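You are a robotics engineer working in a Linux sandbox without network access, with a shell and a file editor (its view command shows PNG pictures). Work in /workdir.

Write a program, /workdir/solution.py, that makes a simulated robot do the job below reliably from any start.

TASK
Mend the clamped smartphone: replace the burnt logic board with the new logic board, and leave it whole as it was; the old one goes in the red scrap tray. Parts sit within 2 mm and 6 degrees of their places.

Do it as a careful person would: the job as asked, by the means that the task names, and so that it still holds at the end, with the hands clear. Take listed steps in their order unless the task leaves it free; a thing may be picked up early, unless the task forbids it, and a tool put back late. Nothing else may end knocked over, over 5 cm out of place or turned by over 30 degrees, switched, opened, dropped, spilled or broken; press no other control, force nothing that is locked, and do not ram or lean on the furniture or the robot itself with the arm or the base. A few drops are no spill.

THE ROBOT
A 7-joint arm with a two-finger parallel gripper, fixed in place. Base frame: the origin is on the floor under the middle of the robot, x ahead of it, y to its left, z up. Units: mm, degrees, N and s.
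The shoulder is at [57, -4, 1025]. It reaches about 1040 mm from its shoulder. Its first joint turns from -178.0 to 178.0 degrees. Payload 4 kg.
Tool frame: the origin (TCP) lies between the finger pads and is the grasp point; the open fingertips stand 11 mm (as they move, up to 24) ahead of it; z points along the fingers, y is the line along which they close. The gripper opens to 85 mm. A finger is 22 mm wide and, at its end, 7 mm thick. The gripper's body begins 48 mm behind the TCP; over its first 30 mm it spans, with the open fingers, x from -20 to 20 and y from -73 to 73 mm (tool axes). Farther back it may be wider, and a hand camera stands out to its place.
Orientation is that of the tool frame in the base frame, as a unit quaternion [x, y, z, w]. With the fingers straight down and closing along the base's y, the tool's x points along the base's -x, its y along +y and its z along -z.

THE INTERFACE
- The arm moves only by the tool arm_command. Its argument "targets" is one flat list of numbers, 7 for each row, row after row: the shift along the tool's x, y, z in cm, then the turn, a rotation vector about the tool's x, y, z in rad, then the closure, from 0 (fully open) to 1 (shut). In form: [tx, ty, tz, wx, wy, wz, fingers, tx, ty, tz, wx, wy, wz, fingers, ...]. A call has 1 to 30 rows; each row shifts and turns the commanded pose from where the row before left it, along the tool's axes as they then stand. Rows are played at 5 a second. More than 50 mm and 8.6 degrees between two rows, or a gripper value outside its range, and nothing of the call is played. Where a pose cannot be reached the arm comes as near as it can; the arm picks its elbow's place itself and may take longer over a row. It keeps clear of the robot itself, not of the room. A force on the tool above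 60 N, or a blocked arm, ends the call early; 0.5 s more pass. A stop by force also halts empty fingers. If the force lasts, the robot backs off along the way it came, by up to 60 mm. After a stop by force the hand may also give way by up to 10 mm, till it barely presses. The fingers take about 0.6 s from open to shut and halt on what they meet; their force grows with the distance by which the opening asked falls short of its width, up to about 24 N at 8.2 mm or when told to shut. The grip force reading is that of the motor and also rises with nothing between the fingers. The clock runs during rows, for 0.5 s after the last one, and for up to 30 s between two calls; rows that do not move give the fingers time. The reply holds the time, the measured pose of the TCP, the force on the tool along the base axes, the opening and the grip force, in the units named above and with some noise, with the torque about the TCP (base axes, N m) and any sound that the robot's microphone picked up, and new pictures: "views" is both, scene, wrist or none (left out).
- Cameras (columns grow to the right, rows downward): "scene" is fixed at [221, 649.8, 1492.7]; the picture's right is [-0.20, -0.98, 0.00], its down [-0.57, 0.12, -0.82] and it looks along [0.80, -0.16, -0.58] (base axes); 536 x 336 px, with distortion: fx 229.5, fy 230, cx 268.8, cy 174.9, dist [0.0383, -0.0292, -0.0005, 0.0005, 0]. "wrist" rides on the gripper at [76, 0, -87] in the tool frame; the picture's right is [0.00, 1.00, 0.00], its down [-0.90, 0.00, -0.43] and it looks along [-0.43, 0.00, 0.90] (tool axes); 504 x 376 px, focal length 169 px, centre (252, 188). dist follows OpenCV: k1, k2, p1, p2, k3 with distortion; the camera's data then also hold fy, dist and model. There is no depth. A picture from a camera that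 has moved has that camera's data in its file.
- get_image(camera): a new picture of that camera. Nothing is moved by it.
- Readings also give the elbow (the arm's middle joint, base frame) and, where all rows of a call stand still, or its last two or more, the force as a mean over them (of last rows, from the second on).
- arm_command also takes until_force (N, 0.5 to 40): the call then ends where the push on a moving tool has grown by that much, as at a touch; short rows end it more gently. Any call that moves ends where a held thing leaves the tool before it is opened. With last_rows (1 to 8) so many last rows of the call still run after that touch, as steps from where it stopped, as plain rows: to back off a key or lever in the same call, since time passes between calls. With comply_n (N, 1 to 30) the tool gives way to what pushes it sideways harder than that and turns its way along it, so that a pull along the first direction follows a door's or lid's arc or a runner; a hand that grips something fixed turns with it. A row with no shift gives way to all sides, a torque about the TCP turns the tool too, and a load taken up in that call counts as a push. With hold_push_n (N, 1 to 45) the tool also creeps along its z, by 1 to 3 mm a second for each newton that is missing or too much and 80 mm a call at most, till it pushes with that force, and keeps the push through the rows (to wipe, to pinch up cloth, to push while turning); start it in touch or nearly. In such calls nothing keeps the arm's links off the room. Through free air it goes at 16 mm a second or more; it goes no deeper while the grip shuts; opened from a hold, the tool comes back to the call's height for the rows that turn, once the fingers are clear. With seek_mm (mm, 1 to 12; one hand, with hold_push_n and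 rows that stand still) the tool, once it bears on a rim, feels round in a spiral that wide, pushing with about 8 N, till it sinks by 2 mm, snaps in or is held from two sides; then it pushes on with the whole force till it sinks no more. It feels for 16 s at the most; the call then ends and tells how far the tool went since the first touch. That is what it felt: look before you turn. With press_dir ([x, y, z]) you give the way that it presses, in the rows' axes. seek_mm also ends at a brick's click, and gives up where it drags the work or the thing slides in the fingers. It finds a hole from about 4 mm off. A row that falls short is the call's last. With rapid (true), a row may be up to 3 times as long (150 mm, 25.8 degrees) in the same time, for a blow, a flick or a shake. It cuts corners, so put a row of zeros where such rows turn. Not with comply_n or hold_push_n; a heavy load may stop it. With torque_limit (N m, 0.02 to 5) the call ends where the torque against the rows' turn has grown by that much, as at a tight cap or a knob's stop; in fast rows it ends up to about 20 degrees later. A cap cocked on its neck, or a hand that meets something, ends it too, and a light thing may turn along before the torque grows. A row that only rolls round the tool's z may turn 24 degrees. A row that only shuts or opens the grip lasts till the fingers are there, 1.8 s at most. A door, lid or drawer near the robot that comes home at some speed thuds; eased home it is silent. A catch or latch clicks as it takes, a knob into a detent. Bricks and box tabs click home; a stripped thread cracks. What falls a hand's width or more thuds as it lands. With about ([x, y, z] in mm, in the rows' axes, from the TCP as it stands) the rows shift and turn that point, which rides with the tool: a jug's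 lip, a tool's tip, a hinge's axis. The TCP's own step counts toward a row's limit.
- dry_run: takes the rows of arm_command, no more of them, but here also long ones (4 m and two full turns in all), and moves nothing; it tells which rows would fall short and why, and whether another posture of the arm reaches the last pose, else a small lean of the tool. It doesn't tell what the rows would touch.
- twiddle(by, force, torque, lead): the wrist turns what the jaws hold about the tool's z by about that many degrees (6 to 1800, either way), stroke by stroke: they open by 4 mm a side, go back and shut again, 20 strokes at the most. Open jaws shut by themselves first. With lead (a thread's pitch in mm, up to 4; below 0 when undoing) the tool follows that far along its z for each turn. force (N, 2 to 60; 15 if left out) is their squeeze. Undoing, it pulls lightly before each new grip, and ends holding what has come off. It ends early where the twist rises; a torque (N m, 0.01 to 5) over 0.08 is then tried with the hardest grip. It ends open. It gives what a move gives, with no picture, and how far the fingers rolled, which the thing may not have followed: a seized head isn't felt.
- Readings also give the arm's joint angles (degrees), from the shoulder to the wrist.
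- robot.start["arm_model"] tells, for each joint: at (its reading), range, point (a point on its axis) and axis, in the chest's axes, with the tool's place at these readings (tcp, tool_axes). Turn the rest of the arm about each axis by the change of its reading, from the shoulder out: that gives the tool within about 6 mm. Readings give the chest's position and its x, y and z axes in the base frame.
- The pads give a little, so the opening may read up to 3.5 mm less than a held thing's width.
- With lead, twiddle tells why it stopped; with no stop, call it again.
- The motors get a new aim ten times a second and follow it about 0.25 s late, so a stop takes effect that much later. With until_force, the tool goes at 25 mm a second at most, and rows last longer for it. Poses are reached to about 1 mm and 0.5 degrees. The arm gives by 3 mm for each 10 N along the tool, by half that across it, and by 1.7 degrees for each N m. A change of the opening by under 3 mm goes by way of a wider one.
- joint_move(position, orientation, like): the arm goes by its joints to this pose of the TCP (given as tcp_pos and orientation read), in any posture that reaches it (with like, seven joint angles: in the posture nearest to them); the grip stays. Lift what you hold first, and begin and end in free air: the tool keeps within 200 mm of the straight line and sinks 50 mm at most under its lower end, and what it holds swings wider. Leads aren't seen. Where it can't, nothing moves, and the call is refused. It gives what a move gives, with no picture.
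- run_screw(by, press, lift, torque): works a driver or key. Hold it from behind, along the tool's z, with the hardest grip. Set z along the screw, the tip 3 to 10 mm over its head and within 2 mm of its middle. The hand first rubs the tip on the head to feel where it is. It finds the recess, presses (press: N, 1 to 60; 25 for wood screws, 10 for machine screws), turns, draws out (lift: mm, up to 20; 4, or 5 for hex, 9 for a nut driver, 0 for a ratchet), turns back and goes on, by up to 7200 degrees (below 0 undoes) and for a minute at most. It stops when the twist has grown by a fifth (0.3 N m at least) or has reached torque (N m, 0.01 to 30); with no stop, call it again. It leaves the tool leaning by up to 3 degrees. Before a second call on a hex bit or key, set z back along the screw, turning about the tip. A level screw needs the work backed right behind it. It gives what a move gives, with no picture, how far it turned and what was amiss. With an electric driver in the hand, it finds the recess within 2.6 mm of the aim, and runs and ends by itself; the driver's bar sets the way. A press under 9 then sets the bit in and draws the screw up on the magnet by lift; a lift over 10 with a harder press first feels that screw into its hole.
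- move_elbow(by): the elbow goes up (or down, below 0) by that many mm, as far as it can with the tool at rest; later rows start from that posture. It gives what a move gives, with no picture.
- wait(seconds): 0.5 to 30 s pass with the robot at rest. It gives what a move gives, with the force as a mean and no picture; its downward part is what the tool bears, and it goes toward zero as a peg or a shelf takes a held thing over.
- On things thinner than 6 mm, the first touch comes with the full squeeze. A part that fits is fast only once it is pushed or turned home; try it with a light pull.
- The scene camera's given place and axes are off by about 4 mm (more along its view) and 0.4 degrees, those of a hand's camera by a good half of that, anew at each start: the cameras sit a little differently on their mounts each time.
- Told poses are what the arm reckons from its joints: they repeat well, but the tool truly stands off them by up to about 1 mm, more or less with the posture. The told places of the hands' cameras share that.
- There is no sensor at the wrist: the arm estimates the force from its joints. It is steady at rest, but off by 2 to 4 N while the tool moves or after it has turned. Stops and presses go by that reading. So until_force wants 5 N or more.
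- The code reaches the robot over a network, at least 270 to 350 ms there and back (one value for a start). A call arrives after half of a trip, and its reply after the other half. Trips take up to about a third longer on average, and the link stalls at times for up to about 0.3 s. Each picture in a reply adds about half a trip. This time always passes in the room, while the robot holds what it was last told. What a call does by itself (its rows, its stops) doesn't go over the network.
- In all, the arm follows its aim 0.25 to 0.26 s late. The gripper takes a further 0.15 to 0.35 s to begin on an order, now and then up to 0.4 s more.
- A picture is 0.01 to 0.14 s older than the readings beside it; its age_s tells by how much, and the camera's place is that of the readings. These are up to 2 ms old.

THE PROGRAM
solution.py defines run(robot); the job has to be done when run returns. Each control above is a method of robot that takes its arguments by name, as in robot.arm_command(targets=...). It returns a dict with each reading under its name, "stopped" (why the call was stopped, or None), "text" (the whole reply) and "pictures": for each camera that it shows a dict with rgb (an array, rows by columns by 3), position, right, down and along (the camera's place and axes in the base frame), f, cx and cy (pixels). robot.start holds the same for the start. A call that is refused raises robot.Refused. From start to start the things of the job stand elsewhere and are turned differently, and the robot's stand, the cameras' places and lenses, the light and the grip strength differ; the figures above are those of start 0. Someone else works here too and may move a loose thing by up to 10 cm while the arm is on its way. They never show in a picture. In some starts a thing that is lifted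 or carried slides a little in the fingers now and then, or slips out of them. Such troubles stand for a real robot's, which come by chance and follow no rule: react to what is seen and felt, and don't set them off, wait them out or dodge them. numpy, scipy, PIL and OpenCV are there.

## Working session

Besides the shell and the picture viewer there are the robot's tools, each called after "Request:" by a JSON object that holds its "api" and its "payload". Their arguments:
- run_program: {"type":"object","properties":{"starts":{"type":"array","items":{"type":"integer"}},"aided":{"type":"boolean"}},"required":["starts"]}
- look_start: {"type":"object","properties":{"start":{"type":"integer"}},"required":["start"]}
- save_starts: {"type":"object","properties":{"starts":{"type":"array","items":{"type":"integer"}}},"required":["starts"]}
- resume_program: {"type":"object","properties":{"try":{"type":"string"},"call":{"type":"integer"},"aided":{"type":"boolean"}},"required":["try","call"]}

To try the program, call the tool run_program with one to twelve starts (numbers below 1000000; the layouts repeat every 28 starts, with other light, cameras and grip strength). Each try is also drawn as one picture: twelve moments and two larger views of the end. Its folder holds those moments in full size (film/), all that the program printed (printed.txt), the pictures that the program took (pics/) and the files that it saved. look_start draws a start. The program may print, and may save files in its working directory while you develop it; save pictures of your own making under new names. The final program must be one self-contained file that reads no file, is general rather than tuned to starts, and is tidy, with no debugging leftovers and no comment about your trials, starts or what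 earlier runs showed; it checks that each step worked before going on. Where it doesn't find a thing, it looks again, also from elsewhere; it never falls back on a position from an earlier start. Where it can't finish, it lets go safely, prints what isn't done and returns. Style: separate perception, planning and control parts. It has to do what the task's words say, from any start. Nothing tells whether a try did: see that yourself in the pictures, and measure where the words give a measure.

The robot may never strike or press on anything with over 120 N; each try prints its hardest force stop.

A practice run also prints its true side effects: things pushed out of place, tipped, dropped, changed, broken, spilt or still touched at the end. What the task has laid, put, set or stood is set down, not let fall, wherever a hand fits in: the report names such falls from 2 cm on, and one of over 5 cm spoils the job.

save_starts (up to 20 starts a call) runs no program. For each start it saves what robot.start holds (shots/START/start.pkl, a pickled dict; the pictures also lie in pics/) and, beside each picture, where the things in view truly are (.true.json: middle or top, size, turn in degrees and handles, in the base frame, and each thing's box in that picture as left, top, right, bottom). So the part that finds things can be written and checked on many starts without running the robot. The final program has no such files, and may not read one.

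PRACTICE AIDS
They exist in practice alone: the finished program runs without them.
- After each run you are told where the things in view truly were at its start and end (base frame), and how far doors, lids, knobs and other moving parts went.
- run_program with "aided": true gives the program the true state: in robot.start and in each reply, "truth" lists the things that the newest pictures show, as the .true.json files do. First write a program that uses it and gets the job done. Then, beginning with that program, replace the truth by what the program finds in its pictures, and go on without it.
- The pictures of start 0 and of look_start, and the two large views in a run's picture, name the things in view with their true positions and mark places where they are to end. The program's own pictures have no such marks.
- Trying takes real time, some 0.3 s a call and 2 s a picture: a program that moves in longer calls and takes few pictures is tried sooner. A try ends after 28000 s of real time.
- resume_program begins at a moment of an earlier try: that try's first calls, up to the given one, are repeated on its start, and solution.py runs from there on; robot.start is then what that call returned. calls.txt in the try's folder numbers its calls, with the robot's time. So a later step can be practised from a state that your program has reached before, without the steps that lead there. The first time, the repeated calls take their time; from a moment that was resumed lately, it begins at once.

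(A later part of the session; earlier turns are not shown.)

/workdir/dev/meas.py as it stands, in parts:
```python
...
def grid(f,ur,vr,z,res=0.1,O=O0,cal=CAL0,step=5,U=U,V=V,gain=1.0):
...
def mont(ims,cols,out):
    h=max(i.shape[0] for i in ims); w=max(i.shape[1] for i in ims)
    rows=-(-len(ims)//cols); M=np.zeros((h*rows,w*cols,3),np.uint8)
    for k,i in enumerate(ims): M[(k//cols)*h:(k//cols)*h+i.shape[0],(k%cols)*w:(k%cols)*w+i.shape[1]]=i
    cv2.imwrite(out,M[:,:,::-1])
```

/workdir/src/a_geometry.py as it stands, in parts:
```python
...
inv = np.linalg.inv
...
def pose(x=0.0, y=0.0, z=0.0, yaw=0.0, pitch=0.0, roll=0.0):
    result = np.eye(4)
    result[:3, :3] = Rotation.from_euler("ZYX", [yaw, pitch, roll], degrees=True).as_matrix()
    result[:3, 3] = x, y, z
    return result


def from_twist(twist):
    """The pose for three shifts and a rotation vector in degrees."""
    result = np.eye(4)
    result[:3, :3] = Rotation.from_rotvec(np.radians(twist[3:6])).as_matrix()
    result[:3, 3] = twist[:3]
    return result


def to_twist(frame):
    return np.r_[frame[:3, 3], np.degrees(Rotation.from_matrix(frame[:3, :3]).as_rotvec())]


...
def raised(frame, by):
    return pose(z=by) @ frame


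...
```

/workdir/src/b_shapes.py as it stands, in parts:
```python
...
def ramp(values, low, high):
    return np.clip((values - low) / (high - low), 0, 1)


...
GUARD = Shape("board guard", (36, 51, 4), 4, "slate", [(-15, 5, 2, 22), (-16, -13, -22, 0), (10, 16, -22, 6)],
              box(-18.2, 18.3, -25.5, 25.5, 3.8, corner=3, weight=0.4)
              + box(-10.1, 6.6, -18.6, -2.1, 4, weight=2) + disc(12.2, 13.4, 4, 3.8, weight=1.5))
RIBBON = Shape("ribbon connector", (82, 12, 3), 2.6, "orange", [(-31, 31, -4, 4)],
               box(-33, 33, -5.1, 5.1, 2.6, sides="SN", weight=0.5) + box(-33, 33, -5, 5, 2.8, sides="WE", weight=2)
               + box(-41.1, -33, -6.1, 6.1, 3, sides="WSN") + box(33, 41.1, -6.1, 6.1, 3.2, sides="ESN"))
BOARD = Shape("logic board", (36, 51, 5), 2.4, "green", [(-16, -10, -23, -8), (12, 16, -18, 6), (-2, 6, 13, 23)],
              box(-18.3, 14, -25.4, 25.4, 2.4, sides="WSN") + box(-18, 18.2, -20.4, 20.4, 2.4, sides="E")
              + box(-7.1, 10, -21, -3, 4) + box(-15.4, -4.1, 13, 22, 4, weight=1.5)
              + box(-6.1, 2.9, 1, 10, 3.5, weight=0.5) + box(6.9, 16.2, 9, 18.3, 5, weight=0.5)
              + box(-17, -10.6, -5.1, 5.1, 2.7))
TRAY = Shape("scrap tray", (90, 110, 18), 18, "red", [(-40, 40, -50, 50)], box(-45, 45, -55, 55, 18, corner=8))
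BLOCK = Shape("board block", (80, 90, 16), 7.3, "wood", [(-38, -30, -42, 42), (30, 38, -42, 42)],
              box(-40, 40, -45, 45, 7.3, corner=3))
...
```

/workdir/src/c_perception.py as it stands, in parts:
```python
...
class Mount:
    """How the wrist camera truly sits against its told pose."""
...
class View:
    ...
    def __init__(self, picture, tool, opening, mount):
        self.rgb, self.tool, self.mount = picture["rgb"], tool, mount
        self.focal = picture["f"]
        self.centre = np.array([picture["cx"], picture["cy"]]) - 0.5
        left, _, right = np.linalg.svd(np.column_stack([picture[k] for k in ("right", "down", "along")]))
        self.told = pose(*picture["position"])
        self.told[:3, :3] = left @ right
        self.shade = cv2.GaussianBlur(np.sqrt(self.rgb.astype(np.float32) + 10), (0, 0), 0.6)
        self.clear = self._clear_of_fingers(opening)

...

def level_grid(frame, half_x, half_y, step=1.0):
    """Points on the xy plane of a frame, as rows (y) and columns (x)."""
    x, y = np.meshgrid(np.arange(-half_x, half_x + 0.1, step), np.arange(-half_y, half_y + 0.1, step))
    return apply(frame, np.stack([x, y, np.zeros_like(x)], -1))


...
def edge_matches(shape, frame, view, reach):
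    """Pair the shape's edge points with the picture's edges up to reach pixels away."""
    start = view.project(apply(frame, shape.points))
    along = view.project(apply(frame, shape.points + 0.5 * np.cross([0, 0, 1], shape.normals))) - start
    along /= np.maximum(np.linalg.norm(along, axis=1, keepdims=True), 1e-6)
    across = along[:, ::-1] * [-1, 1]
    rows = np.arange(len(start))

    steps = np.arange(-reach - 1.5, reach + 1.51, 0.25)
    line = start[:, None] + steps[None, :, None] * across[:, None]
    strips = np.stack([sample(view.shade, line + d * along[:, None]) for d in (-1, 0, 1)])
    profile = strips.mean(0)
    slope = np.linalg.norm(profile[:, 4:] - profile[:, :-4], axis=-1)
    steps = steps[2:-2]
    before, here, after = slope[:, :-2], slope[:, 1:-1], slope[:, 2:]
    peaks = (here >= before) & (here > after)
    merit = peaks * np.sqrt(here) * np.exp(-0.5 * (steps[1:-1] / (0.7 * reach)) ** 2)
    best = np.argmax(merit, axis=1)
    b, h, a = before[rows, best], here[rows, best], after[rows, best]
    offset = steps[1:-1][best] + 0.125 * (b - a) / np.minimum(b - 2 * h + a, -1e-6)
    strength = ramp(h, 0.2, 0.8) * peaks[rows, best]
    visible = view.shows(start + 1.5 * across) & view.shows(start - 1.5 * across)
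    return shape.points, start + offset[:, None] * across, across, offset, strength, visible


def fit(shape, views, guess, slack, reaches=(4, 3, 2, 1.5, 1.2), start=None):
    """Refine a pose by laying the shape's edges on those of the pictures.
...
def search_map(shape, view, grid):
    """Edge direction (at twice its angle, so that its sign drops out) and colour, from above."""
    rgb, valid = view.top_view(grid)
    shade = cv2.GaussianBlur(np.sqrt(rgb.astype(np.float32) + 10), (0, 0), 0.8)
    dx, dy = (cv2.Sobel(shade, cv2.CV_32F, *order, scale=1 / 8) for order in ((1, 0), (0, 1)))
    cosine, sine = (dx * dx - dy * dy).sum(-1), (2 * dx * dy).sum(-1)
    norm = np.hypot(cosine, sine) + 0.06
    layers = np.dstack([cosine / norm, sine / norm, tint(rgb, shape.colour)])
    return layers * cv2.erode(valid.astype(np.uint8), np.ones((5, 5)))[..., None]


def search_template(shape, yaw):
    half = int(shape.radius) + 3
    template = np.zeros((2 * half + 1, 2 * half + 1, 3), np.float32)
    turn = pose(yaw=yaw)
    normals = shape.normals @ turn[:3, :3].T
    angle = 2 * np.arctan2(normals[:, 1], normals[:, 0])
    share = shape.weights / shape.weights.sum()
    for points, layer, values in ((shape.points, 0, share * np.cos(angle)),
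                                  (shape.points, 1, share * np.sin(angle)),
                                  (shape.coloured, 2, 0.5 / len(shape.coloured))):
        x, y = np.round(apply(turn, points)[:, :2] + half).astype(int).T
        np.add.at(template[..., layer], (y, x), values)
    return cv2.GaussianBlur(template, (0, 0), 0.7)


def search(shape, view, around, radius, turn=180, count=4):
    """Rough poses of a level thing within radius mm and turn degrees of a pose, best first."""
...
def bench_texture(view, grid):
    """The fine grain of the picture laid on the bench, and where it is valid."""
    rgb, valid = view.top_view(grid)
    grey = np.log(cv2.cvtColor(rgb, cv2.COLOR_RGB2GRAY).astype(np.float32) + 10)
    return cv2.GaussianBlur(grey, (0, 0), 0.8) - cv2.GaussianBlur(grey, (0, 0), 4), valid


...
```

View /tmp/m1.png

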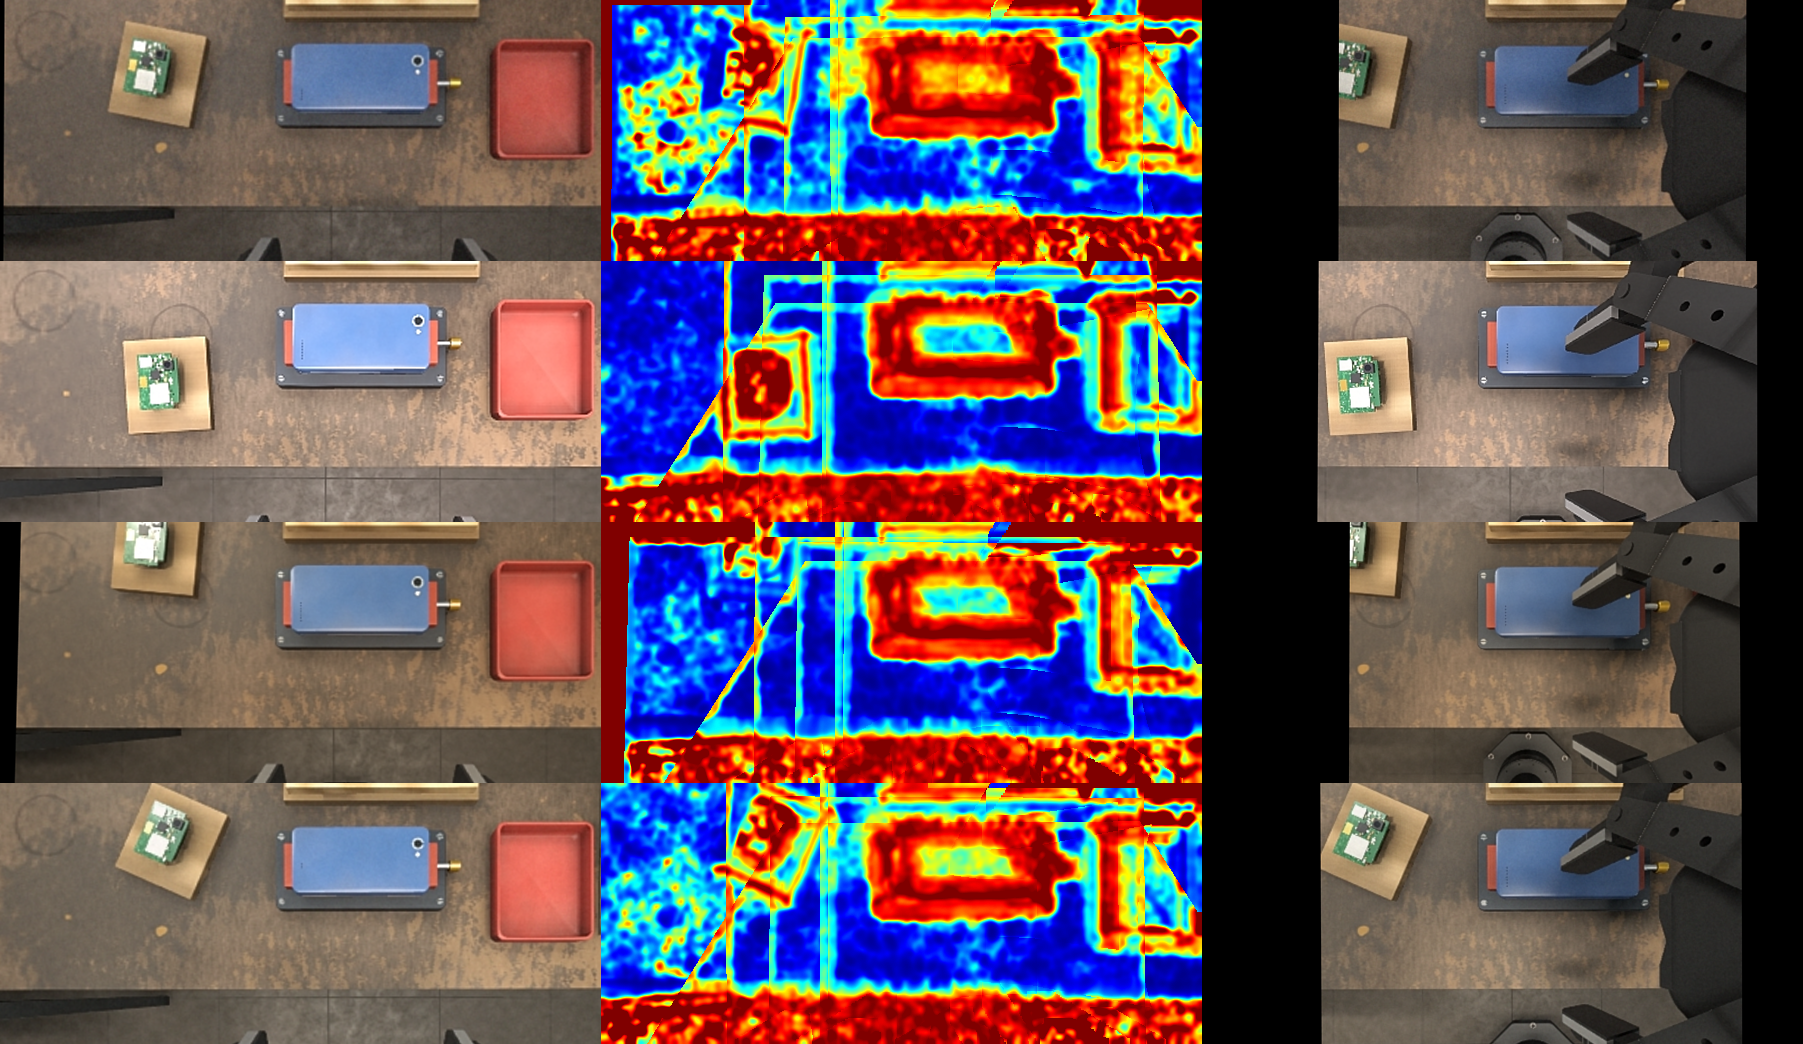

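```bash
cd /workdir; python - <<'EOF'
s=open('src/c_perception.py').read()
s=s.replace('''    return cv2.GaussianBlur(grey, (0, 0), 0.8) - cv2.GaussianBlur(grey, (0, 0), 4), valid
''','''    weight = valid.astype(np.float32)
    fine, coarse = (blur(grey * weight, sigma) / np.maximum(blur(weight, sigma), 1e-3) for sigma in (0.8, 4))
    return (fine - coarse) * weight, valid
''')
s=s.replace('''def level_grid(''','''def blur(image, sigma):
    return cv2.GaussianBlur(image, (0, 0), sigma)


def level_grid(''')
s=s.replace('cv2.GaussianBlur(np.sqrt(self.rgb.astype(np.float32) + 10), (0, 0), 0.6)','blur(np.sqrt(self.rgb.astype(np.float32) + 10), 0.6)')
s=s.replace('cv2.GaussianBlur(np.sqrt(rgb.astype(np.float32) + 10), (0, 0), 0.8)','blur(np.sqrt(rgb.astype(np.float32) + 10), 0.8)')
s=s.replace('cv2.GaussianBlur(template, (0, 0), 0.7)','blur(template, 0.7)')
s=s.replace('''    strength = ramp(h, 0.2, 0.8) * peaks[rows, best]
''','''    sideways = np.linalg.norm(strips[2] - strips[0], axis=-1)[rows, best + 3] / 2
    strength = ramp(h, 0.2, 0.7) * ramp(h / (sideways + 0.02), 1.2, 2.5) * peaks[rows, best]
''')
s+='''def doubtful_ground(views, grid):
    """Where the pictures, laid on the bench, disagree: things stand there, or the bench has ended."""
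    textures = [bench_texture(view, grid) for view in views]
    mismatch, count = np.zeros(grid.shape[:2]), np.zeros(grid.shape[:2])
    for i, (first, first_valid) in enumerate(textures):
        for second, second_valid in textures[:i]:
            both = cv2.erode((first_valid & second_valid).astype(np.uint8), np.ones((9, 9)))
            mismatch += both * blur((first - second) ** 2, 3) / (blur(first ** 2 + second ** 2, 3) + 0.015 ** 2)
            count += both
    return blur(np.where(count > 0, mismatch / np.maximum(count, 1), 1.0), 3)


'''
open('src/c_perception.py','w').write(s)
EOF
cat > /tmp/t.py <<'EOF'
exec(open('/workdir/dev/t.py').read())
ims=[]
for run,c,e in [('019_start13',(516.7,333.2,760.1),[-1.6,1.58,-0.41,0.25,0.04,-0.16]),('019_start27',(515.4,545.5,760.1),[-0.47,-0.79,-1.54,-0.21,0.09,-0.01]),('019_start10',(479.9,367.7,759.5),[-1.13,-2.18,2.01,-0.04,-0.26,0.23]),('019_start24',(515,474.5,760.1),[1.61,-0.05,-0.18,0.13,0.03,0.28])]:
    m=Mount(); m.error=from_twist(np.array(e)); vs=list(runviews(run,m).values())[-7:]
    g=pose(*c,-45); grid=level_grid(g@pose(-60,-40),300,130)
    d=doubtful_ground(vs,grid)
    ims+=[cv2.applyColorMap((np.clip(d,0,1)*255).astype(np.uint8),cv2.COLORMAP_JET)[::-1,:,::-1],np.dstack([(d>0.6)[::-1]*255]*3).astype(np.uint8)]
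    for sh,z in ((BOARD,16),(TRAY,0),(BLOCK,0),(GUARD,0),(RIBBON,0)):
        t=time.time()
        fits=[fit(sh,vs[:1],p,[3,3,3,1,1,3]) for p in search(sh,vs[0],raised(g,z),280,count=6)]
        print(run,sh.name,round(time.time()-t,1),[(to_twist(inv(g)@f.pose)[[0,1,2,5]].round().astype(int).tolist(),round(f.edges,2),round(float(f.colour),2)) for f in sorted(fits,key=lambda f:-f.score)[:3]])
mont(ims,2)
EOF
python /tmp/t.py | sed 's/np.float64//g'; grep -a "" runs/006_start0/printed.txt | grep -a -v "^  " | tail -14 | cut -c1-150
```

```text
019_start13 logic board 3.6 [([-196, 12, 16, -11], (0.82), 0.75), ([-203, 6, 15, -102], (0.43), 0.57), ([-198, 7, 15, 170], (0.41), 0.53)]
019_start13 scrap tray 7.0 [([175, -14, -6, 0], (1.0), 1.0), ([171, -15, -2, -179], (0.98), 1.0), ([163, -14, -3, -179], (0.94), 1.0)]
019_start13 board block 6.0 [([-197, 12, 0, 169], (1.0), 0.72), ([-197, 12, 0, -11], (1.0), 0.72), ([-191, 6, 1, -101], (0.62), 0.59)]
019_start13 board guard 3.7 [([-207, 19, 2, -9], (0.49), 0.68), ([-68, -15, -1, -174], (0.34), 0.72), ([-201, 20, 0, 167], (0.42), 0.5)]
019_start13 ribbon connector 5.7 [([-34, 77, 1, -180], (0.45), 0.23), ([76, 77, 1, -180], (0.45), 0.21), ([85, 121, 0, 2], (0.36), 0.37)]
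019_start27 logic board 3.2 [([-187, -37, 17, 3], (0.87), 0.86), ([-188, -37, 16, -177], (0.58), 0.45), ([-190, -45, 17, -87], (0.48), 0.55)]
019_start27 scrap tray 6.2 [([172, -17, -2, -179], (0.99), 1.0), ([172, -17, -2, 1], (0.99), 1.0), ([164, -16, -4, -179], (0.94), 1.0)]
019_start27 board block 6.0 [([-188, -36, 0, 3], (1.0), 0.47), ([-188, -36, 0, -177], (1.0), 0.47), ([-175, -36, 0, 3], (0.67), 0.39)]
019_start27 board guard 3.4 [([-201, -35, 0, 175], (0.56), 0.79), ([-196, -33, 2, 7], (0.5), 0.83), ([-198, -23, 0, 179], (0.47), 0.74)]
019_start27 ribbon connector 5.3 [([-35, 78, 0, 0], (0.58), 0.16), ([-35, 78, 0, -180], (0.55), 0.17), ([85, 78, 1, -179], (0.52), 0.15)]
019_start10 logic board 3.4 [([-197, 61, 17, -5], (0.81), 0.39), ([-205, 57, 14, -95], (0.47), 0.28), ([-193, 53, 16, -104], (0.42), 0.28)]
019_start10 scrap tray 6.8 [([174, -15, -5, -180], (0.99), 1.0), ([174, -15, -5, 0], (0.99), 1.0), ([163, -15, -5, 180], (0.79), 0.99)]
019_start10 board block 5.6 [([-198, 63, 0, -5], (1.0), 0.91), ([-198, 63, 0, 175], (1.0), 0.91), ([-197, 59, -2, 84], (0.84), 0.73)]
019_start10 board guard 2.9 [([-213, 70, 0, 171], (0.42), 0.57), ([-210, 82, 1, 165], (0.46), 0.47), ([-68, -15, -1, -175], (0.38), 0.52)]
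019_start10 ribbon connector 4.9 [([84, 123, 0, 3], (0.37), 0.76), ([-35, 78, 0, 180], (0.46), 0.54), ([76, 123, 0, -177], (0.36), 0.76)]
019_start24 logic board 3.5 [([-183, 28, 17, -24], (0.82), 0.73), ([-191, 24, 14, -116], (0.44), 0.58), ([-183, 29, 16, 155], (0.53), 0.34)]
019_start24 scrap tray 7.0 [([175, -15, -5, 179], (1.0), 1.0), ([175, -15, -5, -1], (1.0), 1.0), ([164, -14, -7, 180], (0.82), 1.0)]
019_start24 board block 4.9 [([-184, 29, -1, -24], (1.0), 0.71), ([-184, 29, -1, 156], (1.0), 0.71), ([-183, 23, 0, -114], (0.74), 0.63)]
019_start24 board guard 2.8 [([-193, 36, 2, -20], (0.51), 0.75), ([-190, 45, 1, 153], (0.52), 0.61), ([-191, 35, 1, -38], (0.38), 0.72)]
019_start24 ribbon connector 4.8 [([84, 122, -1, 3], (0.41), 0.41), ([75, 123, 0, 178], (0.38), 0.42), ([75, 77, 0, -180], (0.46), 0.23)]
pull t 61.8 p [550.9, 439.6, 807.3] cmd [551.4 438.6 807. ] F [0.0, 0.4, -2.6] T [0.06, -0.1, 0.2] w 58.0 gf 23.5 q [41.5, 60.3, -0.7, 51.4, 0.8, 68.1
pull t 63.2 p [550.8, 440.0, 808.2] cmd [551.4 438.6 808.5] F [-0.4, -0.6, -2.3] T [0.21, -0.12, 0.24] w 58.0 gf 23.3 q [41.5, 60.3, -0.7, 51.3, 0.8, 
pull t 64.7 p [550.8, 439.8, 810.1] cmd [551.4 438.6 810. ] F [-1.4, 0.3, -2.3] T [-0.01, -0.27, 0.19] w 58.0 gf 23.5 q [41.5, 60.2, -0.7, 51.3, 0.8, 
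pull t 66.2 p [550.6, 439.8, 811.0] cmd [551.4 438.6 811.5] F [-0.2, 0.6, -3.1] T [-0.02, -0.11, 0.22] w 58.0 gf 24.0 q [41.5, 60.1, -0.7, 51.2, 0.8, 
pull t 67.6 p [550.5, 439.5, 813.0] cmd [551.4 438.6 813. ] F [0.2, 0.1, -3.4] T [0.09, -0.04, 0.23] w 58.0 gf 23.5 q [41.5, 59.9, -0.8, 51.2, 0.8, 68
pull t 69.1 p [550.3, 439.5, 813.7] cmd [551.4 438.6 814.5] F [0.4, 1.0, -3.7] T [-0.01, -0.02, 0.25] w 58.0 gf 23.4 q [41.5, 59.9, -0.8, 51.1, 0.8, 6
pull t 70.5 p [550.3, 439.4, 816.0] cmd [551.4 438.6 816. ] F [0.0, -0.4, -1.7] T [0.17, -0.09, 0.22] w 58.0 gf 23.4 q [41.5, 59.7, -0.8, 51.0, 0.8, 6
 t 71.6 p [550.7, 439.4, 845.2] cmd [551.4 438.6 846. ] F [-0.3, -1.0, -1.6] T [0.18, -0.16, 0.27] w 58.0 gf 23.8 q [41.4, 58.2, -1.0, 48.8, 1.0, 72.9
 t 74.0 p [388.0, 487.7, 840.0] cmd [388.8 488.1 840. ] F [-0.5, 1.2, -0.3] T [0.04, -0.26, 0.18] w 58.0 gf 23.7 q [55.7, 48.2, -0.6, 71.4, 0.7, 60.2,
STOPPED stopped in row 23: the force on the tool changed by as much as was asked; the commanded pose now lies on the row's line, as far along as the t
down t 79.4 p [388.2, 488.1, 781.5] cmd [388.2 488.1 781.5] F [1.1, -0.3, 1.7] T [-0.09, 0.31, -0.18] w 58.0 gf 23.9 q [56.0, 52.9, 0.1, 73.8, -0.1, 5
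 t 82.9 p [388.0, 488.1, 852.2] cmd [388.2 488.2 851.5] F [-0.4, -0.5, -0.9] T [-0.1, 0.08, -0.3] w 72.0 gf 0.0 q [55.6, 47.4, -0.6, 70.6, 0.5, 61.7, 
 t 88.1 p [549.3, 393.5, 801.1] cmd [549.9 394.7 801. ] F [-0.2, -0.3, 0.3] T [-0.28, 0.3, -0.16] w 72.0 gf 0.0 q [42.6, 44.9, 8.6, 95.7, -31.1, 17.0,
 t 90.9 p [493.0, 380.1, 796.3] cmd [493.3 380.5 795.9] F [1.0, -0.9, -1.5] T [-0.11, 0.19, 0.03] w 72.0 gf 0.1 q [18.1, 52.5, -28.3, 126.3, -10.9, -4
```

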